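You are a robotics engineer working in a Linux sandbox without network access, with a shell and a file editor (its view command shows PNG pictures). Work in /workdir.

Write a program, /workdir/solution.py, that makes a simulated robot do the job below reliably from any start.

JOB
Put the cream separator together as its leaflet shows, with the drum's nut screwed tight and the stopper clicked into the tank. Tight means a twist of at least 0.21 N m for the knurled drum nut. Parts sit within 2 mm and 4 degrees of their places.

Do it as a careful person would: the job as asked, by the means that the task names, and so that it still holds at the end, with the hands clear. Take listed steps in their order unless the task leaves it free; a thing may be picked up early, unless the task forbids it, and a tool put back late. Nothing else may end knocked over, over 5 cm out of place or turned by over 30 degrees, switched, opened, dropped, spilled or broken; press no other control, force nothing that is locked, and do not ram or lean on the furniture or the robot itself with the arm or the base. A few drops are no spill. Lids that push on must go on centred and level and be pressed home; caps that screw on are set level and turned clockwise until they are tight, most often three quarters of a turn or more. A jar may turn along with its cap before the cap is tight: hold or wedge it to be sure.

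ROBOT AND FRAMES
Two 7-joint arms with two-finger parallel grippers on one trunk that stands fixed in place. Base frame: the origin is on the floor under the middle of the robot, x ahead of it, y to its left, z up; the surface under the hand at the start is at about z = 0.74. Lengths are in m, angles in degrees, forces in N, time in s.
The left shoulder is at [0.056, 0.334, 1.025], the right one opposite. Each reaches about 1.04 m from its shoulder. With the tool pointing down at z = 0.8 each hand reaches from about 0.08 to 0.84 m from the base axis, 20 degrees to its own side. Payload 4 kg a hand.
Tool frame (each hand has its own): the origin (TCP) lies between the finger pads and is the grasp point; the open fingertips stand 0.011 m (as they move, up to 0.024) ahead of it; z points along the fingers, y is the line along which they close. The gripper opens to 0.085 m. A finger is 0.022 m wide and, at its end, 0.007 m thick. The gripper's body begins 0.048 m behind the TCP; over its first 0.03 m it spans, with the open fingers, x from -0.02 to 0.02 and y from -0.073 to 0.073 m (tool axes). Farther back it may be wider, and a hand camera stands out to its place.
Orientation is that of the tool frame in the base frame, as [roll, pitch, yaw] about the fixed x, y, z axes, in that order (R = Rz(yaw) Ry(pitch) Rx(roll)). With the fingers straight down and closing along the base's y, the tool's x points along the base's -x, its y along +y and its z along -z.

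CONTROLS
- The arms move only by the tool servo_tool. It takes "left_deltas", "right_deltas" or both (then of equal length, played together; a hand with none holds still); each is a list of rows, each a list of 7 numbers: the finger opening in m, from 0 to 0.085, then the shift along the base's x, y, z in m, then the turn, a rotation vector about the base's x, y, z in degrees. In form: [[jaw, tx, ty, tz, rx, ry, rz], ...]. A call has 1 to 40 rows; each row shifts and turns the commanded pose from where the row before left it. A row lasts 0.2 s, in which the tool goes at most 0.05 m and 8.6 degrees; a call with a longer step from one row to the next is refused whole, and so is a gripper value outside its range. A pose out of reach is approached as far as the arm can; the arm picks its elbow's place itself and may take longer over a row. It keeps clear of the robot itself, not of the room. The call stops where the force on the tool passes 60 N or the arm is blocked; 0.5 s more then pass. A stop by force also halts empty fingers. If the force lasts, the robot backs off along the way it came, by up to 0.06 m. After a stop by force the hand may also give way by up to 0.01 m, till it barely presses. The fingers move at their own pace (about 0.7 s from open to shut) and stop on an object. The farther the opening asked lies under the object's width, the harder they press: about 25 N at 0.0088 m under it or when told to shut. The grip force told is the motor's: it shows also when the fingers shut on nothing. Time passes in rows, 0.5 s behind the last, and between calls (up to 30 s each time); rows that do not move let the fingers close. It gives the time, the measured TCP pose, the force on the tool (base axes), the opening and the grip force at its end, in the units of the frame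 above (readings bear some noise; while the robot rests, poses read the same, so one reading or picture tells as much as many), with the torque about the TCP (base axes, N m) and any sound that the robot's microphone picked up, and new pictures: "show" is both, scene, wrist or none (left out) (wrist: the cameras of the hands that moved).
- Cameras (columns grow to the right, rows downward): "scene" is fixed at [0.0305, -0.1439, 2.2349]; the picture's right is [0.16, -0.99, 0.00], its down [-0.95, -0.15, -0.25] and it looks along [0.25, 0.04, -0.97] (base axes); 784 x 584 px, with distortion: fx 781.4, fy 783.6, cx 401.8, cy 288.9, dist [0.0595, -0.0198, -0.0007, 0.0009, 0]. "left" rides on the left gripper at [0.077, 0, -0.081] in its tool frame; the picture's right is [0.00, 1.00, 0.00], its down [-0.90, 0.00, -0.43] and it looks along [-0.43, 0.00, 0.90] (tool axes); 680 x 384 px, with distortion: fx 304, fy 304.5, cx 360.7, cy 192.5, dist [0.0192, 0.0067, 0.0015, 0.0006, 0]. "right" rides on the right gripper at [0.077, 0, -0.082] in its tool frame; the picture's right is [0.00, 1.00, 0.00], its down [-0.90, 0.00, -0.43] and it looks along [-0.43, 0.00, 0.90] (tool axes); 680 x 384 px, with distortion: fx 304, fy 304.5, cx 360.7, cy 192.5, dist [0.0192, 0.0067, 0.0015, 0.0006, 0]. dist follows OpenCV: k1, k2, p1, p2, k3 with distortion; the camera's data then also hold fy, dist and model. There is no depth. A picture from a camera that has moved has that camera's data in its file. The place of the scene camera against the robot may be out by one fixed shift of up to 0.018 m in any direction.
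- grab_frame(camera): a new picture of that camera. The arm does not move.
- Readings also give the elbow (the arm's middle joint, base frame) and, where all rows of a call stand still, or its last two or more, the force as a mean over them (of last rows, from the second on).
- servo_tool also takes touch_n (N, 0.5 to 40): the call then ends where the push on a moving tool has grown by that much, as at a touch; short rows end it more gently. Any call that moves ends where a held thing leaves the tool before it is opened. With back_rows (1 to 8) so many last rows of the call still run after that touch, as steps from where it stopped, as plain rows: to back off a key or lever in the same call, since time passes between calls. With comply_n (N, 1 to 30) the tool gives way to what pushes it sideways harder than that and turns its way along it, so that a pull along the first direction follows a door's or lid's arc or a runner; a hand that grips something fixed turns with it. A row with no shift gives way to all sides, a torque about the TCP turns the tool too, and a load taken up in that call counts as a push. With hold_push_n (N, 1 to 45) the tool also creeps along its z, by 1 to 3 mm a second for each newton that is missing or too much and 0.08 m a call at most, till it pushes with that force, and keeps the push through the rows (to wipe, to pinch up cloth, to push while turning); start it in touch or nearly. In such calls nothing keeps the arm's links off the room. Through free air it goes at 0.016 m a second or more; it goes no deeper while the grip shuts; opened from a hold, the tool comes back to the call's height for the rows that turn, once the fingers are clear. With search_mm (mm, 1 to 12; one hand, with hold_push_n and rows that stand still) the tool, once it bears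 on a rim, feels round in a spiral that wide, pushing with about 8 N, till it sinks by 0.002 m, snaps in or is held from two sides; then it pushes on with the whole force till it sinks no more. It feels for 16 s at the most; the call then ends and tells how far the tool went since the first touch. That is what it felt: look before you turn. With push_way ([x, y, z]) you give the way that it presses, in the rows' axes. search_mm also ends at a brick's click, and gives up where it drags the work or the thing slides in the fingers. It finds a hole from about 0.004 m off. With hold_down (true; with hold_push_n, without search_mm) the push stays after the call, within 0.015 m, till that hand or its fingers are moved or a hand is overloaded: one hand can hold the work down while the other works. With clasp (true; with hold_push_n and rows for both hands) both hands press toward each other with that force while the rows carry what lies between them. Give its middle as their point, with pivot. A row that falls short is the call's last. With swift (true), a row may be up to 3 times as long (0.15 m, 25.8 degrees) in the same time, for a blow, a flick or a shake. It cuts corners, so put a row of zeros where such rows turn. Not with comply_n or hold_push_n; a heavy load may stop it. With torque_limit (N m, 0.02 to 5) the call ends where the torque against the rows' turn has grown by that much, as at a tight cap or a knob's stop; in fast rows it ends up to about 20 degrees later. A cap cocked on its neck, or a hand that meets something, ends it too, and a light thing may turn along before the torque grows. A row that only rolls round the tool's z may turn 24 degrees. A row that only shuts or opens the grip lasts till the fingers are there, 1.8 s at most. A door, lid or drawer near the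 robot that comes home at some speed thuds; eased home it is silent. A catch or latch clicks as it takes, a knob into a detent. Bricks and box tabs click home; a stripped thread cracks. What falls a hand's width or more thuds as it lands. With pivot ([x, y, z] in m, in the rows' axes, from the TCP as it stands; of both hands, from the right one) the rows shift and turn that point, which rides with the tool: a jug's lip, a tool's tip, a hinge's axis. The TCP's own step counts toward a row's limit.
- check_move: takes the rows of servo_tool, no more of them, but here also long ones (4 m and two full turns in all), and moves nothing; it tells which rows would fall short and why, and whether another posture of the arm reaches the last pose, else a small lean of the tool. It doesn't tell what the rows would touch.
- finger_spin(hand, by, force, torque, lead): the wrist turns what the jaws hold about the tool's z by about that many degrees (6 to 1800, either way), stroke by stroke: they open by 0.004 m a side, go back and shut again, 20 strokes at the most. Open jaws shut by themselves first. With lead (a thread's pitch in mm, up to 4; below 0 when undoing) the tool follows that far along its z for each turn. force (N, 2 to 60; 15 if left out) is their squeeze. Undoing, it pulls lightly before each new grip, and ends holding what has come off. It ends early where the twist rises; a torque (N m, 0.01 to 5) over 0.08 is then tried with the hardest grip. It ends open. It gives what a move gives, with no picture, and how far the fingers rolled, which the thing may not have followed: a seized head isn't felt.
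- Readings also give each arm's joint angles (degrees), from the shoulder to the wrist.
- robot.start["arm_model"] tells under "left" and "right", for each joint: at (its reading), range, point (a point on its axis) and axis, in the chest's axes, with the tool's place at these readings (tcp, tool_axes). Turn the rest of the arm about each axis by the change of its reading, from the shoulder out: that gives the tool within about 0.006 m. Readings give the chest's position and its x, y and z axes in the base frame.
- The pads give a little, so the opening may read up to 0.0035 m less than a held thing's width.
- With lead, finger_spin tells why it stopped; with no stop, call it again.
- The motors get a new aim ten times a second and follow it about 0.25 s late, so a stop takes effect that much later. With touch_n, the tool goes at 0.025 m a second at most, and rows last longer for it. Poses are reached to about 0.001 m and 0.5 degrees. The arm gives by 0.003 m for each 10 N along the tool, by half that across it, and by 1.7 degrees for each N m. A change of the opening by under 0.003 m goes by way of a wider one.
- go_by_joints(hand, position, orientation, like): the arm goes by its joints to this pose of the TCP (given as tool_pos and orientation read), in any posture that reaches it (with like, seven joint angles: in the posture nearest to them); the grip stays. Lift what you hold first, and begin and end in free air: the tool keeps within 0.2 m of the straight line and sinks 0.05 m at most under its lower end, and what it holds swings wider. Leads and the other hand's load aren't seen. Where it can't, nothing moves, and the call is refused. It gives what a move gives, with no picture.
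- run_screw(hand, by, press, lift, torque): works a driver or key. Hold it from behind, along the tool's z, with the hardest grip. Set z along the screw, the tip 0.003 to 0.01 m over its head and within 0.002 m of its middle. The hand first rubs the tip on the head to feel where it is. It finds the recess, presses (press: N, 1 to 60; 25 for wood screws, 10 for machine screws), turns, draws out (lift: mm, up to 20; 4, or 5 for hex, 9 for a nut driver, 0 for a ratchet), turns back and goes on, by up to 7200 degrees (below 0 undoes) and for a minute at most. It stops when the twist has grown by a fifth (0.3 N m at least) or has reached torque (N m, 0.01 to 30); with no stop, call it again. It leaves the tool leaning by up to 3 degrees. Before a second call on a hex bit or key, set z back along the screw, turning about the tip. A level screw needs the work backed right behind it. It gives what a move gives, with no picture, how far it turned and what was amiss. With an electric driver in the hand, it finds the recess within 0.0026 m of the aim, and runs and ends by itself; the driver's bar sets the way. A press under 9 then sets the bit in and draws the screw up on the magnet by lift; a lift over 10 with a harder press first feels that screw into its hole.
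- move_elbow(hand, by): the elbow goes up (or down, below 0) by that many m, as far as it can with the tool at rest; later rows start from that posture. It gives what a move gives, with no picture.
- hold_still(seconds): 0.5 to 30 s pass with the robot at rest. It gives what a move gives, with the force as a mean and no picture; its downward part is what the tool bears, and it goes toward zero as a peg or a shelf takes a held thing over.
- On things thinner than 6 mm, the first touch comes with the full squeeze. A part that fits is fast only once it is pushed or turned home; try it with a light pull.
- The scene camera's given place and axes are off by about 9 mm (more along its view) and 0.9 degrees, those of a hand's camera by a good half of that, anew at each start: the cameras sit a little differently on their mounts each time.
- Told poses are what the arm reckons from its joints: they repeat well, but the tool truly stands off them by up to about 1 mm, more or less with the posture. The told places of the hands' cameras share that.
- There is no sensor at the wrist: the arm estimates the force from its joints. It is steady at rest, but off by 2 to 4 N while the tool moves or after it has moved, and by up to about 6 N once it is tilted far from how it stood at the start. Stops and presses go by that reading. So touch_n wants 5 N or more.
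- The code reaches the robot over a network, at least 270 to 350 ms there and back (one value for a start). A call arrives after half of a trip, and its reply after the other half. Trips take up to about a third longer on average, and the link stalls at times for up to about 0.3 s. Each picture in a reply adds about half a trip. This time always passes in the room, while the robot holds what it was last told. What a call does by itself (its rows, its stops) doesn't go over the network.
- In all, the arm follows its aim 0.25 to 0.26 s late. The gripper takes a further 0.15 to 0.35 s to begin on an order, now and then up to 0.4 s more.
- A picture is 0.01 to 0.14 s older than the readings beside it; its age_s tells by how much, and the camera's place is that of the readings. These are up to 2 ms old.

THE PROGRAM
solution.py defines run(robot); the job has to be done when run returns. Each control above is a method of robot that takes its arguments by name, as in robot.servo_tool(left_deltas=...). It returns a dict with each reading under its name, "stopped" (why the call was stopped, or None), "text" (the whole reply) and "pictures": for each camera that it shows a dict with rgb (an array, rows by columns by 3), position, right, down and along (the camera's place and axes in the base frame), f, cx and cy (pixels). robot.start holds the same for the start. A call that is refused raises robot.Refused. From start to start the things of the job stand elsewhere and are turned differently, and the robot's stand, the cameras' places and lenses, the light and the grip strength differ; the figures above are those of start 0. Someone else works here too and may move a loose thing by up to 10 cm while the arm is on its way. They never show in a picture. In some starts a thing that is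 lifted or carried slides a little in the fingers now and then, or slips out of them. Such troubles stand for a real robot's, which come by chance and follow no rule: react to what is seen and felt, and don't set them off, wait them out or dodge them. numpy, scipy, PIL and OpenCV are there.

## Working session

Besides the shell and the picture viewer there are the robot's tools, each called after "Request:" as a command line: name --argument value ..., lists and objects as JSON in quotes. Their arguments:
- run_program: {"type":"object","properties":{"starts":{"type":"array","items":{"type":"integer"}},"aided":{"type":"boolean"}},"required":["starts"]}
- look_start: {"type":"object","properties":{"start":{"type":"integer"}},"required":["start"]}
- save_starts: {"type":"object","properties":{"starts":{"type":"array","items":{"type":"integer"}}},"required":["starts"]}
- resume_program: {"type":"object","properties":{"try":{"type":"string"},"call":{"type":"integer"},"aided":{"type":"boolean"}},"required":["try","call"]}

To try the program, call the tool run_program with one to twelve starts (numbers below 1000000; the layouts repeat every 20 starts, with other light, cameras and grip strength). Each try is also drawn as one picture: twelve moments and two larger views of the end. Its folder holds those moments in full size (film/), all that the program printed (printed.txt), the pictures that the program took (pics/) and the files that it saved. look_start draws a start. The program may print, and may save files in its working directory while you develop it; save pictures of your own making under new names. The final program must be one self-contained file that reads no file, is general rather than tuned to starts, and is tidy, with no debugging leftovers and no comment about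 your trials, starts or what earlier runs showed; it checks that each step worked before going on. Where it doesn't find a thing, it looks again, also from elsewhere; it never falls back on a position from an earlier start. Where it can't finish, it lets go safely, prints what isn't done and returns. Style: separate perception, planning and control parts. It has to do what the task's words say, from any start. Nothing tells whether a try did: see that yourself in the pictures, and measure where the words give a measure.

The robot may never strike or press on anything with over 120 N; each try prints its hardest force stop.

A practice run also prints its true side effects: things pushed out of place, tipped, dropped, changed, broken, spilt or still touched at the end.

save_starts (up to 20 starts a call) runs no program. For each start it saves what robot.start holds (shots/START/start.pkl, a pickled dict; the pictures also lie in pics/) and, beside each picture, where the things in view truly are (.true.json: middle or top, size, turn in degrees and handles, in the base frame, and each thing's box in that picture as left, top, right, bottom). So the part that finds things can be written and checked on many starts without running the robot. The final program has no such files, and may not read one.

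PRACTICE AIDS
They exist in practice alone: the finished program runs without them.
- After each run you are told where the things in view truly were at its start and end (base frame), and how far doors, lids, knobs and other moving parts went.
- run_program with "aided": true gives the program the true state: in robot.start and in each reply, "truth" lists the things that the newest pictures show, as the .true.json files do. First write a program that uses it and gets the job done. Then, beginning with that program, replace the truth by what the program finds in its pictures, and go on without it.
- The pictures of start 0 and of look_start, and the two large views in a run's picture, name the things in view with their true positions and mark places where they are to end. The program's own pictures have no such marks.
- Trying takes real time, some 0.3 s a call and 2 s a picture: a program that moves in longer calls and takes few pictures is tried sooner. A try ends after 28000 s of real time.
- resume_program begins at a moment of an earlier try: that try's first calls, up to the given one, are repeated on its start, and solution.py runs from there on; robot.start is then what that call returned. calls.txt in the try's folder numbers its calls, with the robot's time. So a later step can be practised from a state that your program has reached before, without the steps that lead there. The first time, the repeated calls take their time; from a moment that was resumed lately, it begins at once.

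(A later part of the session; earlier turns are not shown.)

```bash
cd /workdir; cat src/50_kin.py src/55_world.py src/60_plan.py
```

```text
# ----------------------------------------------------------------------------------------------
# Planning: the arm
# ----------------------------------------------------------------------------------------------

WRIST_BACK = 0.309


@dataclass(eq=False)
class Pose:
    p: np.ndarray
    R: np.ndarray

    @property
    def lean(self):
        return angle_between(self.R[:, 2], -UP)

    def shifted(self, by):
        return Pose(self.p + by, self.R)

    def lifted_to(self, z):
        return Pose(at_height(self.p, z), self.R)


def tool_axes(yaw, lean=0.0):
    """The tool pointing down, turned by yaw; a lean swings the wrist to the camera's side."""
    return turn("z", yaw) @ turn("y", -lean) @ DOWN


def split_turn(R):
    """A tool orientation as its yaw and the rotation vector of what lean is left."""
    quaternion = Rotation.from_matrix(R @ DOWN).as_quat()
    yaw = np.degrees(2 * np.arctan2(quaternion[2], quaternion[3]))
    return yaw, Rotation.from_matrix(turn("z", -yaw) @ R @ DOWN).as_rotvec()


class Kinematics:
    """One arm's model; all methods work on many postures at once."""

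    def __init__(self, start, side):
        model = start["arm_model"][side]
        chest, axes = np.array(start["chest position"]), np.array(start["chest axes"])
        self.zero = np.array(model["at"])
        self.low, self.high = np.array(model["range"]).T
        self.points = chest + np.array(model["point"]) @ axes
        self.axes = unit(np.array(model["axis"]) @ axes)
        self.tcp = chest + np.array(model["tcp"]) @ axes
        self.tool = Rotation.from_matrix((np.array(model["tool_axes"]) @ axes).T).as_matrix()
        self.shoulder, self.sense = self.points[1], np.sign(self.axes[0, 2])
        self.swivel = {"left": 0.0, "right": 20.0}[side]

    def forward(self, q):
        """The TCP, the tool's axes, and each joint's point and axis."""
        q = np.atleast_2d(q)
        turns = rotvec_matrix(np.radians(q - self.zero)[:, :, None] * self.axes)
        R, t = np.tile(np.eye(3), (len(q), 1, 1)), np.zeros((len(q), 3))
        points, axes = [], []
        for j in range(7):
            points.append(R @ self.points[j] + t)
            axes.append(R @ self.axes[j])
            R = R @ turns[:, j]
            t = points[-1] - R @ self.points[j]
        return R @ self.tcp + t, R @ self.tool, np.stack(points, 1), np.stack(axes, 1)

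    def approach(self, q, p, R, joints, rounds):
        """Moves these joints, as little as may be, toward the poses; gives the angles and their margin."""
        q = np.array(q, float)
        for _ in range(rounds):
            tcp, tool, points, axes = self.forward(q)
            error = np.hstack([p - tcp, 0.3 * Rotation.from_matrix(R @ tool.transpose(0, 2, 1)).as_rotvec()])
            J = np.concatenate([np.cross(axes, tcp[:, None] - points), 0.3 * axes], 2)[:, joints]
            step = np.linalg.solve(J @ J.transpose(0, 2, 1) + 1e-4 * np.eye(len(joints)), J @ error[:, :, None])[:, :, 0]
            q[:, joints] += np.degrees(step * np.minimum(1, 0.4 / (np.abs(step).max(1, keepdims=True) + 1e-9)))
            q[:, 3] = np.maximum(q[:, 3], 3.0)
        return q, np.abs(error).max(1) < 5e-4

    def margin(self, q):
        return np.minimum(q - self.low, self.high - q).min(-1)

    def inverse(self, poses):
        """Joint angles with the elbow up, and how far they are from their limits (below 0: out of reach)."""
        p, R = np.array([pose.p for pose in poses]), np.array([pose.R for pose in poses])
        q = np.tile([0.0, 30.0, self.swivel, 80.0, 0.0, 70.0, 0.0], (len(p), 1))
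        q[:, 0] = self.sense * azimuth(p - WRIST_BACK * R[:, :, 2] - self.shoulder) + self.swivel * 0.7
        q[:, 6] = self.sense * wrap(azimuth(R[:, :, 1]) - azimuth(self.forward(q)[1][:, :, 1]))
        q, reached = self.approach(q, p, R, [0, 1, 3, 4, 5, 6], 14)
        q[:, 6] = wrap(q[:, 6])
        return q, np.where(reached, self.margin(q), -1.0)

    def follows(self, q, poses, room):
        """Whether the arm, moving its joints least, gets through the poses with its elbow off the walls."""
        q = np.atleast_2d(q)
        for pose in poses:
            q, reached = self.approach(q, pose.p[None], pose.R[None], list(range(7)), 4)
            if not reached[0] or self.margin(q)[0] < 2 or q[0, 3] < 12 or room.gap(self.forward(q)[2][0, 3]) < 0.055:
                return False
        return True

    def sweep(self, q, start, goal):
        """The turn about the vertical from start to goal, the way round that the wrist can go."""
        change = self.inverse([goal])[0][0] - q
        likely = self.sense * (change[0] + change[6] - 0.7 * change[2])
        return likely + wrap(split_turn(goal.R)[0] - split_turn(start.R)[0] - likely)


def between(start, goal, sweep, shares):
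    """Poses on the straight way; what the hand holds turns about the vertical only, if it does in all."""
    (yaw, lean), end_lean = split_turn(start.R), split_turn(goal.R)[1]
    return [Pose(start.p + s * (goal.p - start.p),
                 turn("z", yaw + s * sweep) @ rotvec_matrix(lean + s * (end_lean - lean)) @ DOWN) for s in shares]



# ----------------------------------------------------------------------------------------------
# Planning: what is in the way
# ----------------------------------------------------------------------------------------------

IDLE_HAND = Shape("idle hand", "black", [(0, 450), (100, 450), (100, 60), (55, -20), (0, -20)])
PAD_BALLS = 12


def in_hand(body, pose):
    """The body in the frame of a tool at that pose."""
    return replace(body, p=(body.p - pose.p) @ pose.R, R=pose.R.T @ body.R)


def carried(held, pose):
    """Where a held body is with the tool at that pose."""
    return replace(held, p=pose.p + pose.R @ held.p, R=pose.R @ held.R)


def carrier(held, body):
    """The tool pose that puts a held body at this one's pose."""
    R = body.R @ held.R.T
    return Pose(body.p - R @ held.p, R)


def hand_balls(jaw):
    """Balls (x, y, z, radius in the tool frame) that cover the hand; those of the pads come first."""
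    half, tip = jaw / 2, finger_tip(jaw)
    pads = [(x, s * (half + 0.004), tip - z, 0.006) for x in (-0.005, 0.005) for s in (-1, 1) for z in (0.006, 0.017, 0.028)]
    links = [(0, s * (half + y), tip - z, 0.014) for s in (-1, 1) for y, z in ((0.008, 0.044), (0.019, 0.056))]
    palm = [(0, y * max(0.03, half + 0.011), -0.069, 0.021) for y in (-1, -0.5, 0, 0.5, 1)]
    wrist = [(0, -0.015, -0.1, 0.04), (0, 0.015, -0.1, 0.04), *((0, 0, -z, 0.05) for z in (0.14, 0.18, 0.22, 0.26, 0.31))]
    cameras = [(0.083, 0, -0.094, 0.026), (0.05, 0, -0.11, 0.025), *((0.06, y, -0.17, 0.03) for y in (-0.022, 0.022))]
    return np.array(pads + links + palm + wrist + cameras)


def load_balls(held):
    """Points, as balls in the tool frame, that cover a held body."""
    shape = held.shape
    ways = heading(np.linspace(0, 360, max(8, int(shape.radius / 0.002)), endpoint=False))
    outer = [(r, z) for r, z in shape.section if r >= shape.section[shape.section[:, 1] <= z + MM, 0].max() - MM]
    points = [shape.spread(int(3000 * shape.span))[0], *(r * ways + z * UP for r, z in outer if r)]
    points += [low + box_corners((0, 0, 0), (1, 1, 1)) * (high - low) * [share, 1, 1]
               for low, high in shape.blocks for share in np.linspace(0.2, 1, 5)]
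    return np.pad(held.world(np.vstack(points)), ((0, 0), (0, 1)))


def carry_balls(held, jaw, pose):
    """Balls that cover the hand at that pose and its load, with room for this to slide down in the fingers."""
    load = load_balls(held)
    return np.vstack([hand_balls(jaw), load, load - np.r_[0.018 * pose.R[2], 0]])


def gaps(poses, balls, obstacles):
    """For each tool pose and each obstacle, its least gap (0.05 m at most) from the balls."""
    R, p = np.array([pose.R for pose in poses]), np.array([pose.p for pose in poses])
    points = (balls[:, :3] @ R.transpose(0, 2, 1) + p[:, None]).reshape(-1, 3)
    radii = np.tile(balls[:, 3], len(poses))
    found = np.full((len(obstacles), len(points)), 0.05)
    for gap, obstacle in zip(found, obstacles):
        near = np.ones(len(points), bool)
        if isinstance(obstacle, Body):
            near = np.linalg.norm(points - obstacle.middle, axis=1) < obstacle.shape.span + 0.05 + radii
        if near.any():
            gap[near] = np.minimum(0.05, obstacle.gap(points[near]) - radii[near])
    return found.reshape(len(obstacles), len(poses), -1).min(2).T


def clearance(poses, balls, obstacles):
    return gaps(poses, balls, obstacles).min(1)


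@dataclass
class World:
    """The room, the ground, the stack from the housing up, the loose parts, and the nearest x sure to be table."""
    room: Room
    ground: Ground
    stack: list
    loose: list
    front: float

    @property
    def top(self):
        """The middle of the stack's top."""
        return max((body.world(body.shape.height * UP) for body in self.stack), key=lambda point: point[2])

    def others(self, body=None):
        return [other for other in self.stack + self.loose if other is not body]

    def obstacles(self, body=None):
        return [self.room, self.ground, *self.others(body)]


def build_world(room, housing, loose):
    room.free([housing, *loose])
    ground = Ground([body for body in loose if body.shape in (DISC, PARTING)])
    return World(room, ground, [housing], loose, min(body.p[0] for body in loose))


# ----------------------------------------------------------------------------------------------
# Planning: grips, steps and routes
# ----------------------------------------------------------------------------------------------

class Unfinished(Exception):
    """The job can't be taken further."""


@dataclass
class Grip:
    """How a part is taken, in m and degrees.

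    The pads touch `height` above its foot and `ahead` of the TCP, and the fingertips stay above `lowest`. With a
    `wall`, its wall at that radius is pinched; else the whole of it. It may `swing` that far between the pads.
    """
    height: float
    ahead: float
    lowest: float
    opening: float
    shut: float
    width: float
    swing: float
    leans: tuple
    wall: float = 0.0

    def holds(self, width):
        return -min(0.003, 0.6 * self.width) < width - self.width < 0.004


SLIGHT = (0, -10, 10, -18, 18)
WIDE = (0, -15, 15, -25, 25, -35, 35)
WIDEST = (*WIDE, -45, 45, -55, 55)
GRIPS = {
    BASE: Grip(0.071, 0.005, 0.04, 0.042, 0.0, 0.0156, 45, SLIGHT),
    RING: Grip(0.0025, 0.0105, -0.007, 0.085, 0.066, 0.0718, 45, SLIGHT),
    DISC: Grip(0.001, 0.013, -0.008, 0.075, 0.048, 0.0562, 45, SLIGHT),
    PARTING: Grip(0.025, 0.015, 0.014, 0.046, 0.0, 0.0239, 9, SLIGHT),
    HOOD: Grip(0.0495, 0.0145, 0.038, 0.058, 0.0, 0.0331, 21, SLIGHT),
    NUT: Grip(0.0075, 0.018, 0.0015, 0.05, 0.0, 0.0285, 6, SLIGHT),
    BLUE: Grip(0.034, 0.016, 0.0245, 0.02, 0.0, 0.0049, 21, WIDE, wall=0.06),
    YELLOW: Grip(0.033, 0.013, 0.018, 0.02, 0.0, 0.0049, 21, WIDE, wall=0.06),
    CHAMBER: Grip(0.031, 0.013, 0.016, 0.02, 0.0, 0.0049, 21, WIDE, wall=0.06),
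    FLOAT: Grip(0.021, 0.017, 0.0135, 0.034, 0.0, 0.0141, 3, WIDEST),
    TANK: Grip(0.081, 0.005, 0.055, 0.024, 0.0, 0.0019, 21, WIDE, wall=0.0885),
    STOPPER: Grip(0.107, 0.006, 0.07, 0.045, 0.0, 0.0198, 21, WIDEST),
}
ACROSS = {
    FLOAT: Grip(0.007, 0.012, -0.02, 0.066, 0.036, 0.0435, 30, SLIGHT),
    HOOD: Grip(0.016, 0.008, -0.02, 0.085, 0.0, 0.0725, 21, SLIGHT),
}
BY_THE_ROD = Grip(0.04, 0.012, -0.02, 0.034, 0.0, 0.0096, 21, SLIGHT)


def grip_for(body, target):
    """A part that lies on its head is taken across its body, and a stopper that stays lying by its rod."""
    if body.shape is STOPPER and target.tilt > 20:
        return BY_THE_ROD
    return ACROSS[body.shape] if body.shape in ACROSS and body.tilt > 125 else GRIPS[body.shape]


@dataclass(eq=False)
class Step:
    """Where a part goes, as heights of its foot above the table: at its seat, and clear of the stack.

    It may be let go `slack` above the seat; `yaw` counts from the housing's, and `spin` is a clockwise turn at the seat.
    It is aimed at the post or pin of the part that it goes `onto`.
    """
    shape: Shape
    seat: float
    clear: float
    slack: float = 0.003
    yaw: float = None
    spin: float = 0.0
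    screwed: bool = False
    onto: Shape = None


STEPS = [
    Step(BASE, 0.075, 0.115, slack=0.004, spin=120),
    Step(RING, 0.0887, 0.178, slack=0.028),
    *(Step(DISC, 0.096 + 0.0035 * i, 0.176, slack=0.015, onto=BASE) for i in range(5)),
    Step(PARTING, 0.1135, 0.176, slack=0.008, onto=BASE),
    Step(HOOD, 0.094, 0.178, slack=0.008),
    Step(NUT, 0.151, 0.18, slack=0.0115, spin=150, screwed=True),
    Step(BLUE, 0.088, 0.178, yaw=135),
    Step(YELLOW, 0.123, 0.178, yaw=225),
    Step(CHAMBER, 0.161, 0.188),
    Step(FLOAT, 0.172, 0.222),
    Step(TANK, 0.197, 0.224),
    Step(STOPPER, 0.208, 0.236, onto=TANK),
]
HOVER, HEADROOM = 0.06, 0.03
HARD = 4.0
YAWS = np.arange(0, 360, 15.0)
LEVELS = (0.93, 0.99, 1.05, 1.11, 1.16, 1.195)


def seat_of(step, housing):
    return Body(step.shape, at_height(housing.p, TABLE + step.seat), turn("z", housing.yaw + (step.yaw or 0)))


def hold(shape, grip, lean, side, yaw):
    """The part in the frame of a tool that grips it at this lean, side and yaw of its own axes."""
    R = tool_axes(yaw, lean)
    dip = (finger_tip(grip.width) - grip.ahead) * -R[2, 2] + 0.011 * abs(R[2, 0])
    contact = side * grip.wall * R[:, 1] + max(grip.height, grip.lowest + dip) * UP
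    return in_hand(Body(shape, np.zeros(3)), Pose(contact - grip.ahead * R[:, 2], R))


def off_the_ground(held, grip, body, ground):
    """The hold with the tool raised until the fingertips just brush what the body lies on."""
    pose, half = carrier(held, body), grip.width / 2 + 0.007
    tips = pose.p + box_corners((-0.011, -half, finger_tip(grip.width)), (0.011, half, finger_tip(grip.width))) @ pose.R.T
    return in_hand(body, pose.shifted(max(0, (ground.level(tips) - tips[:, 2]).max() - 0.0008) * UP))


def grips_well(held, grip, body):
    """The fingers must close nearly level and have the body on their pads; the rest of the hand must miss it."""
    x, _, z = held.world(grip.height * UP)
    axes, balls = carrier(held, body).R, hand_balls(grip.opening)[PAD_BALLS:]
    on_pads = abs(x) < 0.008 and z < finger_tip(grip.width) - 0.001
    off_channel = not body.shape.blocks.size or held.R[:, 0] @ unit(held.p * [0, 1, 0]) > -0.75
    from_above = abs(axes[2, 1]) < 0.2 and axes[2, 2] < -0.3
    return on_pads and off_channel and from_above and (held.gap(balls[:, :3]) - balls[:, 3]).min() > -0.004


def tipped(target, lean, yaw):
    """The target, tipped by as much of the lean as the hand can't take up over the table; let go, it falls upright."""
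    R = rotvec_matrix(np.radians(lean - np.clip(lean, -60, 45)) * target.R @ heading(yaw + 90)) @ target.R
    return replace(target, R=R, p=target.p + (target.p[2] - replace(target, R=R).bottom) * UP)


@dataclass
class Plan:
    """The arm and grip that move a part, the part's pose in the hand, and where and by which step it goes."""
    arm: object
    grip: Grip
    held: Body
    target: Body
    step: Step
    cost: float

    @property
    def over(self):
        """The part's pose over its target, clear of what is there."""
        return replace(self.target, p=self.target.p + (self.step.clear - self.step.seat) * UP)


def parking(side):
    return Pose(np.array([0.38, 0.36 if side > 0 else -0.31, 1.1]), tool_axes(side * 100))


def parked(arm):
    return np.linalg.norm(arm.aim.p - parking(arm.sign).p) < 0.01


def strain(arm, room, poses, balls, bodies):
    """What each pose costs (inf where it can't be taken), and the wrist's roll in it."""
    q, margin = arm.kinematics.inverse(poses)
    margin = np.minimum(margin, q[:, 3] - 10)
    gap = clearance(poses, balls, [room, Body(IDLE_HAND, parking(-arm.sign).p), *bodies])
    gap = np.minimum(gap, room.gap(arm.kinematics.forward(q)[2][:, 3]) - 0.06)
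    cost = 4 * np.maximum(0, 1 - gap / 0.025) ** 2 + 3 * np.maximum(0, 1 - margin / 32) ** 2
    return np.where((gap > 0.001) & (margin > 5), cost, np.inf), q[:, 6]


def station_costs(arm, world, grip, stations, place, bodies):
    """The cost of each column of tool poses; the pads may come close to what is under or against the part at its place."""
    balls = hand_balls(grip.opening)
    pads = np.vstack([balls[:PAD_BALLS], hand_balls(grip.width)[:PAD_BALLS]])
    under = [body for body in bodies if level_distance(body.p, place.middle) < 0.02]
    beside = [body for body in bodies if body not in under]
    against = [body for body in beside if body.gap(place.world(place.shape.skin)).min() < 0.004]
    costs, rolls = [], []
    for poses in stations:
        cost, roll = strain(arm, world.room, poses, balls, [body for body in beside if body not in against])
        free = clearance(poses, balls[PAD_BALLS:], [world.ground, *against]) > 0.002
        free &= clearance(poses, pads, [world.ground, *against]) > -0.0015
        free &= clearance(poses, balls[PAD_BALLS:], [world.ground, *under]) > -0.004
        costs.append(np.where(free, cost, np.inf))
        rolls.append(roll)
    return np.where(np.ptp(rolls, axis=0) < 180, np.max(costs, 0), np.inf), rolls[0]


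def plans(arms, world, body, target, step):
    """The ways to take the body and put it at the target, the best first."""
    shape, grip, toppled = body.shape, grip_for(body, target), body.tilt > 20 and step not in STEPS
    leans = (0,) if step.screwed else range(-135, 136, 15) if toppled else grip.leans
    holds = {key: hold(shape, grip, *key) for key in product(leans, (-1, 1) if grip.wall else (1,), YAWS)}
    ends = {key: tipped(target, key[0], key[2]) if toppled and target.tilt < 1 else target for key in holds}
    takes = {key: off_the_ground(held, grip, body, world.ground) for key, held in holds.items()}
    takes = {key: held for key, held in takes.items() if grips_well(held, grip, body)
             and ends[key].tilt - target.tilt < 0.85 * np.degrees(np.arctan2(2 * shape.radius, shape.height))}
    if not takes:
        return []
    alike = 2 if step.yaw is None else 3
    puts = [key for key in holds if key[:alike] in {taken[:alike] for taken in takes}]
    lifts = [[carrier(held, body).shifted(z * UP) for held in takes.values()] for z in (0, HOVER / 2, HOVER)]
    heights = [(0.6 * step.slack, 0), (step.clear - step.seat, 0), (step.clear - step.seat + HEADROOM, 0)]
    heights += [(0.6 * step.slack, share * step.spin) for share in (0.5, 1) if step.spin]
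    drops = [[carrier(holds[key], replace(ends[key], R=turn("z", -spin) @ ends[key].R)).shifted(z * UP) for key in puts]
             for z, spin in heights]
    found = []
    for arm in arms:
        take, take_roll = station_costs(arm, world, grip, lifts, body, world.others(body))
        put, put_roll = station_costs(arm, world, grip, drops, target, world.others(body))
        for (key, held), pose, cost, roll in zip(takes.items(), lifts[0], take, take_roll):
            costs = np.where([other[:alike] == key[:alike] for other in puts], put + np.abs(put_roll - roll) / 200, np.inf)
            best = puts[costs.argmin()]
            cost += costs.min() + abs(roll - arm.q[6]) / 400 + 0.7 * parked(arm)
            cost += (pose.lean + drops[0][costs.argmin()].lean + 2 * (ends[key].tilt - target.tilt)) / 50
            if np.isfinite(cost):
                found.append(Plan(arm, grip, held, replace(ends[best], R=ends[best].R @ turn("z", best[2] - key[2])), step, cost))
    return sorted(found, key=lambda plan: plan.cost)


def stretch(start, goal, sweep, pace):
    """Poses from start to goal, eased in and out, at most `pace` and 8 degrees apart."""
    angle = np.hypot(sweep, np.degrees(np.linalg.norm(split_turn(goal.R)[1] - split_turn(start.R)[1])))
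    count = int(np.ceil(max(np.linalg.norm(goal.p - start.p) / pace, angle / 8.0, 0.5)))
    steps = np.ones(count) if count < 2 else np.r_[0.5, np.ones(count - 1), 0.5]
    return between(start, goal, sweep, np.cumsum(steps) / count)


def route(kinematics, q, room, obstacles, balls, start, goal, pace):
    """The shortest way from start to goal that keeps clear and that the arm can follow, or None.

    It rises from the start, crosses over, by a hub to one side if need be, and sinks to the goal.
    """
    sweep = kinematics.sweep(q, start, goal)
    margins = np.minimum(0.02, 0.8 * gaps([start, goal], balls, obstacles).min(0) - 0.002)

    def usable(poses):
        good = (kinematics.inverse(poses)[1] > 2) & (gaps(poses, balls, obstacles) >= margins).all(1)
        return [pose for pose, ok in zip(poses, good) if ok]

    def leg(a, b, step):
        return stretch(a, b, 0.0 if a.R is b.R else sweep, step)

    @cache
    def clear(a, b):
        return (gaps(leg(a, b, 0.015), balls, obstacles) >= margins).all()

    rises, sinks = ([end, *usable([end.lifted_to(max(z, end.p[2] + 0.03)) for z in LEVELS])] for end in (start, goal))
    hubs = usable([Pose(at_height((start.p + goal.p) / 2 + shift, z), R)
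                   for shift, z, R in product(grid(0.14, 0.14), LEVELS, (start.R, goal.R))])
    ways = [list(dict.fromkeys([start, a, *hub, b, goal]))
            for a, b, hub in product(rises, sinks, [[], *([hub] for hub in hubs)])]
    ways.sort(key=lambda way: sum(np.linalg.norm(b.p - a.p) + 0.04 for a, b in zip(way, way[1:])))
    for way in islice((way for way in ways if all(clear(a, b) for a, b in zip(way, way[1:]))), 25):
        poses = [pose for a, b in zip(way, way[1:]) for pose in leg(a, b, pace)]
        if kinematics.follows(q, poses, room):
            return poses
    return None


def choose(arms, world, body, target, step):
    """The best plan whose carry has a route, or None."""
    for plan in plans(arms, world, body, target, step)[:12]:
        start, goal = carrier(plan.held, body).shifted(HOVER * UP), carrier(plan.held, plan.over).shifted(HEADROOM * UP)
        kinematics, balls = plan.arm.kinematics, carry_balls(plan.held, plan.grip.width, goal)
        if route(kinematics, kinematics.inverse([start])[0][0], world.room, world.obstacles(body), balls, start, goal, 0.045):
            return plan
    return None


def world_at(world, index):
    """The world as it will be when the step of that index begins."""
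    stack, loose = list(world.stack), list(world.loose)
    for step in STEPS[len(stack) - 1:index]:
        loose.remove(next(body for body in loose if body.shape is step.shape))
        stack.append(seat_of(step, stack[0]))
    return replace(world, stack=stack, loose=loose)


def hardship(arms, world, body):
    """What the body's step will cost from where it lies; inf if the stack will then hit or cover it."""
    index = next(i for i, step in enumerate(STEPS) if step.shape is body.shape and i >= len(world.stack) - 1)
    later = world_at(world, index)
    outside = load_balls(body)[:, :3]
    if any(part.gap(outside).min() < 0.008 for part in later.stack[len(world.stack):]):
        return np.inf
    plan = choose(arms, later, body, seat_of(STEPS[index], later.stack[0]), STEPS[index])
    return plan.cost if plan else np.inf


def ways_aside(arms, world, body, turns):
    """Plans that put the body on free table in one of these orientations, each with the world and body as they then are."""
    shape, room = body.shape, world.room
    spots = grid(0.3, 0.02) + [0.6, -0.16, TABLE]
    spots = spots[spots[:, 0] > world.front + 0.01]
    spots = spots[room.bare(spots[:, None] + grid(shape.radius + 0.01, 0.01)).all(1)]
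    space = np.min([room.gap(spots + 0.02 * UP), level_distance(spots, world.stack[0].p) - 0.12, world.ground.board_gap(spots),
                    *(other.gap(spots + 0.015 * UP) for other in world.others(body))], 0) - shape.radius
    merit = np.minimum(space, 0.1) - 0.1 * level_distance(spots, np.array([0.5, -0.24, 0]))
    for spot, R in product(spots[space > 0.025][np.argsort(-merit[space > 0.025])][:12:3], turns):
        target = Body(shape, np.zeros(3), R)
        target.p = spot - at_height(target.middle, target.bottom)
        step = Step(shape, 0.0, 0.04, slack=0.012, yaw=0.0 if len(turns) > 1 else None)
        outside = load_balls(target)[:, :3] + 0.005 * UP
        if min(other.gap(outside).min() for other in (room, *world.others(body))) > 0.015:
            if plan := choose(arms, world, body, target, step):
                yield plan, replace(world, loose=[target if other is body else other for other in world.loose]), target


def set_aside(arms, world, body):
    """A plan that stands the body on free table, from where its own step is easy; or None."""
    turns = [turn("z", yaw) for yaw in ((225, 270, 180, 315, 135, 0, 90, 45) if body.shape.blocks.size else (0,))]
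    return next((plan for plan, *then in ways_aside(arms, world, body, turns) if hardship(arms, *then) < HARD), None)


def lay_aside(arms, world, body):
    """A plan that moves a toppled body, just as it lies, to where it can be stood up; or None."""
    turns = [turn("z", yaw - azimuth(body.R[:, 2])) @ body.R for yaw in (135, 180, 90, 225, 45, 270, 0, 315)]
    return next((plan for plan, *then in ways_aside(arms, world, body, turns) if set_aside(arms, *then)), None)


def next_move(arms, world, body, step):
    """The plan that takes the body to its seat or, where that is hard, to a better place first; or None."""
    plan = choose(arms, world, body, seat_of(step, world.stack[0]), step)
    if not plan or plan.cost > HARD:
        plan = set_aside(arms, world, body) or plan
    return plan or (lay_aside(arms, world, body) if body.tilt > 20 else None)
```

```bash
cd /workdir; cat src/65_views.py src/70_arm.py
```

```text
def facing(target, shoulder, yaw, distance, lean):
    """A pose that points at the target from that distance, leaning toward the shoulder."""
    R = rotvec_matrix(np.radians(lean) * unit(np.cross(UP, shoulder - target))) @ tool_axes(yaw)
    return Pose(target - distance * R[:, 2], R)


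def overviews(arm, again=False):
    """High poses from which the arm's camera sees its half of the table."""
    places = [(0.36, 0.27, 25, 0), (0.6, 0.25, 20, 10), (0.48, 0.22, 90, 0)]
    if again:
        places = [(0.36, 0.15, 60, 0), (0.58, 0.14, 15, 15), (0.56, 0.28, 60, 10), (0.42, 0.28, 140, 0), (0.42, 0.2, 230, 0)]
    return [Pose(np.array([x, arm.sign * y, 1.08]), tool_axes(arm.sign * yaw, lean)) for x, y, yaw, lean in places]


def housing_views(arm, housing, again=False):
    """Poses all round the housing, at two distances."""
    rim = housing.world(HOUSING.height * UP)
    return [facing(rim, arm.kinematics.shoulder, arm.sign * (yaw + 20 * again), distance, lean)
            for yaw, distance, lean in ((20, 0.2, 15), (105, 0.12, 10), (190, 0.19, 15), (265, 0.12, 10))]


def views_around(arm, world, target, distance, count):
    """Poses that show the target from different sides, in a short order of travel."""
    poses = [facing(target, arm.kinematics.shoulder, yaw, distance, lean) for yaw in YAWS for lean in (5, 18, 30, 42)]
    costs, rolls = strain(arm, world.room, poses, hand_balls(OPEN), world.others())
    costs = costs + np.abs(rolls - arm.q[6]) / 200 + [pose.lean / 57 for pose in poses]
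    chosen = []
    for i in np.argsort(costs):
        if costs[i] < HARD and len(chosen) < count and all(abs(rolls[i] - rolls[j]) > 70 for j in chosen):
            chosen.append(i)
    return [poses[i] for i in sorted(chosen, key=lambda i: rolls[i] * np.sign(np.mean(rolls[chosen]) - arm.q[6]))]


# ----------------------------------------------------------------------------------------------
# Control: one arm
# ----------------------------------------------------------------------------------------------

OPEN = 0.085
TOUCH = 6


class Setback(Exception):
    """A step went wrong in a way that another attempt may mend."""


class Arm:
    """Moves one arm, keeps its readings and its commanded pose, and takes its camera's pictures."""

    def __init__(self, robot, side):
        self.robot, self.side, self.sign = robot, side, 1 if side == "left" else -1
        self.kinematics, self.camera = Kinematics(robot.start, side), Camera()
        self.jaw, self.sounds = OPEN, []
        self.grip = self.held = self.taken_at = self.axis = None
        self.read(robot.start)
        self.aim = self.pose

    def read(self, reply):
        def value(name):
            return np.array(reply[f"{self.side}_{name}"], float)

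        self.reply, self.stopped = reply, reply["stopped"]
        self.pose = Pose(value("tool_pos"), Rotation.from_euler("xyz", value("orientation"), degrees=True).as_matrix())
        self.width, self.q = float(value("gripper_width")), value("joint angles")
        self.sounds += [line for line in reply["text"].splitlines() if line.startswith("heard")]

    @property
    def load(self):
        """Where the held part is."""
        return carried(self.held, self.pose)

    def view(self):
        return View(self.reply["pictures"][self.side], self.camera, self.pose.p, self.pose.R, self.width)

    def follow(self, poses, **options):
        """Takes the commanded pose through these, a row each; tells whether it got to the end."""
        rows = []
        for pose in poses:
            spin = Rotation.from_matrix(pose.R @ self.aim.R.T).as_rotvec(degrees=True)
            rows.append([float(v) for v in (self.jaw, *(pose.p - self.aim.p), *spin)])
            self.aim = pose
        for first in range(0, len(rows), 40):
            self.read(self.robot.servo_tool(**{f"{self.side}_deltas": rows[first:first + 40]}, **options))
            if self.stopped or "hold_push_n" in options or (first + 40 >= len(rows) and not self.near(self.aim, 0.01)):
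                self.aim = self.pose
            if self.stopped:
                return False
        return self.near(poses[-1], 0.01)

    def near(self, goal, distance):
        angle = Rotation.from_matrix(goal.R @ self.pose.R.T).magnitude()
        return np.linalg.norm(goal.p - self.pose.p) < distance and angle < np.radians(4)

    def rows(self, goal, pace):
        return stretch(self.aim, goal, self.kinematics.sweep(self.q, self.aim, goal), pace)

    def move(self, goal, pace=0.045, **options):
        return self.follow(self.rows(goal, pace), **options)

    def look(self, goal=None, pace=0.045):
        """The view from the goal, or from here."""
        self.follow([*self.rows(goal, pace), goal] if goal else [self.aim], show="wrist")
        return self.view()

    def trim(self, goal):
        """Corrects the commanded pose until the measured one is over or at the goal."""
        for _ in range(3):
            error, twist = goal.p - self.pose.p, goal.R @ self.pose.R.T
            if np.hypot(*error[:2]) < 0.0004 and abs(error[2]) < 0.001 and Rotation.from_matrix(twist).magnitude() < 0.01:
                break
            self.move(Pose(self.aim.p + error, twist @ self.aim.R), pace=0.015)

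    def feel(self, shift, pace, force=TOUCH):
        """Moves by the shift until it touches; tells whether it did."""
        return not self.move(self.aim.shifted(shift), pace, touch_n=force)

    def set_jaw(self, opening):
        self.jaw = opening
        self.follow([self.aim])

    def swing(self, goal):
        """Goes by the joints into the elbow-up posture, if the robot can."""
        with suppress(self.robot.Refused):
            self.read(self.robot.go_by_joints(
                hand=self.side, position=goal.p.tolist(), like=self.kinematics.inverse([goal])[0][0].tolist(),
                orientation=Rotation.from_matrix(goal.R).as_euler("xyz", degrees=True).tolist()))
            self.aim = self.pose if self.stopped else goal

    def spin(self, degrees, **options):
        """Turns what is between the fingers, stroke by stroke."""
        self.read(self.robot.finger_spin(hand=self.side, by=degrees, **options))
        self.aim, self.jaw = self.pose, min(OPEN, self.width)
```

```bash
cd /workdir; cat src/80_job.py
```

```text
# ----------------------------------------------------------------------------------------------
# Control: the job
# ----------------------------------------------------------------------------------------------

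SEARCH_ORDER = (TANK, BLUE, YELLOW, CHAMBER, RING, FLOAT, NUT, STOPPER, HOOD, BASE, PARTING, DISC)
NUT_PITCH, NUT_TWIST = 1.5, 0.33
ATTEMPTS = 12


class Job:
    """`arm` is the working arm, `part` the body that it works on, and `fast` tells that this is screwed or clicked in."""

    def __init__(self, robot):
        self.arms = [Arm(robot, side) for side in SIDES]
        self.arm, self.world, self.part, self.fast = self.arms[0], None, None, False

    # Moving about

    def travel(self, goal, look=True):
        """Takes the working arm to the goal by a clear route, and gives the view from there."""
        arm, world = self.arm, self.world
        balls, bodies, pace = hand_balls(max(arm.jaw, arm.width)), world.obstacles(), 0.045
        if arm.held:
            balls, bodies = carry_balls(arm.held, arm.width, goal), world.obstacles(self.part)
            pace = 0.025 if arm.held.shape is TANK else 0.035
        bodies += [Body(IDLE_HAND, other.pose.p) for other in self.arms if other is not arm]
        drifted = abs(arm.q[2] - arm.kinematics.swivel) > 30 and not arm.held
        poses = None if drifted else route(arm.kinematics, arm.q, world.room, bodies, balls, arm.aim, goal, pace)
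        if not poses:
            arm.swing(arm.aim)
            poses = route(arm.kinematics, arm.q, world.room, bodies, balls, arm.aim, goal, pace)
        if not poses:
            raise Setback("there is no clear way for the hand")
        arrived = arm.follow([*poses, goal], show="wrist") if look else arm.follow(poses)
        self.check_grip()
        if not arrived:
            raise Setback("the hand was stopped on its way")
        return arm.view() if look else None

    def use(self, arm):
        """Makes this the working arm, with the other one parked."""
        if arm is not self.arm and not parked(self.arm):
            self.travel(parking(self.arm.sign), look=False)
        self.arm = arm

    def check_grip(self):
        arm = self.arm
        if arm.held and arm.width < arm.grip.shut + 0.0007:
            self.note(Body(self.part.shape, at_height(arm.load.middle, TABLE)))
            arm.held = None
            raise Setback("it has slipped out of the fingers")
        if arm.held and not arm.grip.holds(arm.width):
            raise Setback("it sits badly in the fingers")

    # Looking

    def survey(self):
        """Calibrates both cameras on the housing, and finds the room and the parts."""
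        seen = {arm: [arm.view()] for arm in self.arms}
        for views in seen.values():
            learn_table(views[0])
        housing = spot_housing([views[0] for views in seen.values()])
        self.arms[1].swing(parking(self.arms[1].sign))
        self.arm.swing(overviews(self.arm)[0])
        for arm, views in seen.items():
            for again in (False, True):
                views += [arm.look(pose) for pose in overviews(arm, again)]
                if not housing or housing.match < CLOSE_MATCH:
                    housing = spot_housing(views[1:])
                if housing:
                    views += [arm.look(pose) for pose in housing_views(arm, housing, again)]
                    housing = calibrate(views, housing)
                if housing and housing.match > GOOD_MATCH:
                    break
            else:
                raise Unfinished("the housing wasn't found")
            arm.axis = housing.p
            views.append(arm.look(parking(arm.sign)))
        views = [view for views in seen.values() for view in views]
        housing = aim_lugs(replace(housing, p=np.mean([arm.axis for arm in self.arms], 0)), views)
        room, loose = Room(views), []
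        for shape in SEARCH_ORDER:
            loose += find(shape, views, room.tiles(), [housing, *loose], sum(step.shape is shape for step in STEPS))
        self.world = build_world(room, housing, loose)
        for shape in SEARCH_ORDER:
            while sum(body.shape is shape for body in loose) < sum(step.shape is shape for step in STEPS):
                loose.append(self.search(shape))

    def views_from(self, arm, poses):
        """The views from those of the poses that the arm gets to."""
        self.use(arm)
        arm.jaw, views = OPEN, []
        for pose in poses:
            with suppress(Setback):
                views.append(self.travel(pose))
        return views

    def look_around(self, target, distance, count):
        """Views of the target from several sides, by the working arm if it reaches."""
        views = []
        for arm in sorted(self.arms, key=lambda arm: arm is not self.arm):
            if len(views) < 2 and (poses := views_around(arm, self.world, target, distance, count)):
                views += self.views_from(arm, poses)
        return views

    def lookouts(self, near):
        """Sets of views with the squares that they cover: about that place, if there is one, then of the whole table."""
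        if near is not None:
            top = self.world.top
            target = at_height(near, top[2] - 0.04 if level_distance(near, top) < 0.08 else TABLE + 0.02)
            yield self.look_around(target, 0.24, 3), near, 0.22
        for again in (False, True):
            arms = sorted(self.arms, key=lambda arm: arm is not self.arm)
            yield [view for arm in arms for view in self.views_from(arm, overviews(arm, again))], (0.6, 0), 0.55

    def search(self, shape, near=None, guesses=()):
        """Finds a part wherever and however it lies, and measures it from close by."""
        world, others = self.world, self.world.others(self.part)
        for views, centre, half_width in self.lookouts(near):
            if rough := find_fallen(shape, views, world, others, centre, half_width, guesses):
                if body := measure(rough, self.look_around(rough.middle, 0.11 + shape.span, 3) or views, world, others):
                    return body
        raise Unfinished(f"the {shape.name} wasn't found")

    def note(self, body):
        """Records a new pose of the part being worked on."""
        self.part.p, self.part.R = body.p, body.R

    # Handling one part

    def reach(self, plan):
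        """Brings the open hand over the part and looks; tells whether the part lies as the plan has it."""
        body = self.part
        self.use(plan.arm)
        self.arm.grip, self.arm.jaw = plan.grip, plan.grip.opening
        seen = refind(body, [self.travel(carrier(plan.held, body).shifted(HOVER * UP))], self.world.others(body))
        if not seen:
            raise Setback("it isn't where it was")
        moved = np.linalg.norm(seen.p - body.p) > 0.005
        self.note(seen)
        return not moved

    def grasp(self, plan):
        arm, grasp = self.arm, carrier(plan.held, self.part)
        arm.trim(grasp.shifted(HOVER * UP))
        if arm.feel((grasp.p[2] - arm.pose.p[2]) * UP, pace=0.005) and arm.pose.p[2] > grasp.p[2] + 0.002:
            raise Setback("the fingers met something on their way down")
        arm.trim(grasp)
        arm.set_jaw(plan.grip.shut)
        if not plan.grip.holds(arm.width):
            raise Setback("the fingers didn't close on it")
        arm.held, arm.taken_at, self.fast = plan.held, grasp, False

    def lift(self):
        """Raises the held part and looks at it; a nut on the spindle is undone first."""
        arm = self.arm
        if self.part.shape is NUT and level_distance(self.part.p, arm.axis) < 0.004:
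            arm.spin(-1800, lead=-NUT_PITCH)
            if not arm.stopped:
                arm.spin(-900, lead=-NUT_PITCH)
            arm.set_jaw(arm.grip.shut)
        self.see_held(arm.look(arm.aim.shifted(HOVER * UP), pace=0.012))

    def see_held(self, view):
        """Takes over how the view shows the part in the fingers, and checks that they still have a good hold."""
        self.check_grip()
        arm, expected = self.arm, self.arm.load
        pads = arm.pose.p + arm.grip.ahead * arm.pose.R[:, 2]
        seen = find_held(expected, view, pads, arm.grip.swing)
        if seen.match < CLOSE_MATCH:
            raise Setback("it isn't seen in the fingers")
        arm.held = in_hand(seen, arm.pose)
        if np.linalg.norm(seen.local(pads) - expected.local(pads)) > 0.01:
            raise Setback("it has slid in the fingers")

    def align(self, target):
        """Brings the held part to the target, and looks again after any large correction."""
        arm = self.arm
        for _ in range(4):
            before, goal = arm.load, carrier(arm.held, target)
            arm.trim(goal)
            if not arm.near(goal, 0.002):
                break
            if np.linalg.norm(before.p - target.p) < 0.003 and angle_between(before.R[:, 2], target.R[:, 2]) < 2:
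                return
            self.see_held(arm.look())
        raise Setback("it can't be held level over its place")

    def lower(self, target, step, feel_about):
        """Lets the held part down until it bears; tells whether it is deep enough."""
        arm = self.arm

        def height():
            return arm.load.p[2] - target.p[2]

        def sink():
            touched = arm.feel(-(height() + 0.008) * UP, pace=0.003)
            self.check_grip()
            if not touched:
                raise Setback("nothing bears it where it belongs")

        sink()
        resting = step.slack + 0.008 * (step.shape is BASE)
        if feel_about and height() > resting:
            arm.follow([arm.aim] * 3, hold_push_n=8, search_mm=4, push_way=[0, 0, -1])
            sink()
        if step.shape is BASE and height() < resting:
            for _ in range(round(step.spin / 24)):
                if height() > step.slack:
                    self.twist(24, 6, push=6)
        self.check_grip()
        return height() < step.slack

    def twist(self, degrees, rows, push):
        """Turns the held part clockwise about its axis while pressing it down."""
        arm, load = self.arm, carried(self.arm.held, self.arm.aim)
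        poses = [carrier(arm.held, replace(load, R=turn("z", -degrees * (i + 1) / rows) @ load.R)) for i in range(rows)]
        arm.follow(poses, hold_push_n=push, push_way=[0, 0, -1])

    def bring(self, plan):
        """Carries the held part over its target and lets it down there.

        A cone disc that meets the post tips up on that side, which tells where to shift it. Other parts feel about.
        """
        arm, over, step = self.arm, plan.over, plan.step
        self.see_held(self.travel(carrier(arm.held, over).shifted(HEADROOM * UP)))
        view = arm.look(carrier(arm.held, over), pace=0.015)
        self.see_held(view)
        if step.onto:
            bearer = next(body for body in self.world.stack if body.shape is step.onto)
            over = over_the_post(over, view, bearer, [arm.load, *(body for body in self.world.stack if body is not bearer)])
        for attempt in range(4):
            self.align(over)
            arm.sounds.clear()
            if self.lower(plan.target, step, feel_about=attempt > 0 and step.shape not in (DISC, RING)):
                return
            self.see_held(arm.look(arm.aim.shifted((over.p[2] - arm.load.p[2]) * UP), pace=0.015))
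            if step.shape is DISC and arm.load.tilt > 2:
                over = replace(over, p=over.p - 0.001 * unit(arm.load.R[:, 2] * [1, 1, 0]))
        raise Setback("it doesn't go down to its place")

    def screw_down(self, plan):
        """Starts the nut on its thread, then turns it until the twist stops it twice running."""
        arm, stops = self.arm, 0
        self.twist(plan.step.spin, 19, push=4)
        centre = at_height(plan.target.p, carrier(arm.held, plan.target).p[2])
        self.note(plan.target)
        arm.held = None
        arm.set_jaw(plan.grip.opening)
        for turns in range(12):
            lead = max(0.0025, 0.008 - turns * NUT_PITCH * MM)
            arm.trim(Pose(centre + lead * UP, tool_axes(split_turn(arm.pose.R)[0])))
            arm.spin(360, force=15, torque=NUT_TWIST, lead=NUT_PITCH)
            stops = stops + 1 if arm.stopped else 0
            if stops == 2:
                return
        raise Setback("it doesn't get tight")

    def click_in(self):
        """Presses the stopper until it has been heard to snap, or sits home under a firm push."""
        for force in (15, 25, 35):
            if not any("snap" in sound or "click" in sound for sound in self.arm.sounds):
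                self.arm.feel(-0.012 * UP, pace=0.002, force=force)

    def put(self, plan):
        """Sets the gripped part at its target, makes it fast if the step wants that, and lets go."""
        arm, clicks = self.arm, plan.step is STEPS[-1]
        arm.sounds.clear()
        if not (clicks and in_place(self.part, plan.target)):
            self.lift()
            self.bring(plan)
        if plan.step.screwed:
            self.screw_down(plan)
        if clicks:
            self.click_in()
        self.note(plan.target)
        arm.held, self.fast = None, plan.step in STEPS
        arm.set_jaw(plan.grip.opening)

    def check_set_down(self, target):
        """Draws the hand back and looks whether the part is at its target."""
        arm, others = self.arm, self.world.others(self.part)
        views = [arm.look(arm.aim.shifted(HOVER * UP), pace=0.02)]
        seen = find_set_down(target, views, others)
        unsure = target.shape.lines.size and not shows_channel(seen, views, others)
        if unsure or seen.match < GOOD_MATCH or not in_place(seen, target):
            views += self.look_around(target.world(target.shape.height * UP), 0.12, 2)
            seen = find_set_down(target, views, others)
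        if seen.match < FAIR_MATCH or not in_place(seen, target):
            raise Setback("it isn't seen in its place")

    def let_go(self):
        """Puts a held part back where it was taken, and lifts the open hand clear."""
        arm = self.arm
        if arm.held:
            with suppress(Setback):
                self.travel(arm.taken_at.shifted(HOVER * UP), look=False)
        if arm.held:
            arm.feel(-(arm.load.bottom - TABLE + 0.01) * UP, pace=0.004)
            self.note(arm.load)
            arm.held = None
        if arm.jaw < OPEN:
            arm.set_jaw(arm.grip.opening)
            arm.move(arm.aim.shifted(HOVER * UP), pace=0.02)

    def move_part(self, body, planner, guesses=()):
        """Moves the part for as long as the planner has a plan; after a setback it finds the part anew."""
        self.part, self.fast, unsure = body, False, False
        for _ in range(ATTEMPTS):
            try:
                if unsure:
                    self.let_go()
                    self.note(self.search(body.shape, body.middle, guesses))
                plan, unsure = planner(), False
                if not plan:
                    return
                if plan.step in STEPS:
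                    plan.target.p = at_height(plan.arm.axis, plan.target.p[2])
                if self.reach(plan):
                    self.grasp(plan)
                    self.put(plan)
                    unsure = plan.target.tilt > 1
                    if not unsure:
                        self.check_set_down(plan.target)
            except Setback as setback:
                print(f"{body.shape.name}: {setback}; trying again")
                unsure = True
        raise Unfinished(f"the {body.shape.name} couldn't be put in its place")

    # The steps

    def make_room(self, body):
        """Sets a part aside if its step would be hard or barred from where it lies."""
        def planner():
            return set_aside(self.arms, self.world, body) if hardship(self.arms, self.world, body) > HARD else None

        self.move_part(body, planner)

    def do_step(self, step):
        world = self.world
        body = next(body for body in world.loose if body.shape is step.shape)
        seat = seat_of(step, world.stack[0])
        if step.shape is BLUE:
            for other in [other for other in world.loose if other.shape in (FLOAT, STOPPER)]:
                self.make_room(other)

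        def planner():
            if in_place(body, seat) and (self.fast or step.shape not in (NUT, STOPPER)):
                return None
            if plan := next_move(self.arms, world, body, step):
                return plan
            raise Unfinished(f"there is no way to take the {body.shape.name}")

        self.move_part(body, planner, [seat])
        world.loose.remove(body)
        world.stack.append(seat)

    def finish(self):
        """Leaves nothing in the hand, and the hand clear."""
        if self.world:
            self.let_go()
            with suppress(Setback):
                self.travel(parking(self.arm.sign), look=False)


def run(robot):
    job = Job(robot)
    try:
        job.survey()
        for step in STEPS:
            job.do_step(step)
    except (Unfinished, Setback, robot.Refused) as reason:
        done = len(job.world.stack) - 1 if job.world else 0
        print(f"Stopped: {reason}. Not done: {', '.join(step.shape.name for step in STEPS[done:])}.")
    job.finish()
```

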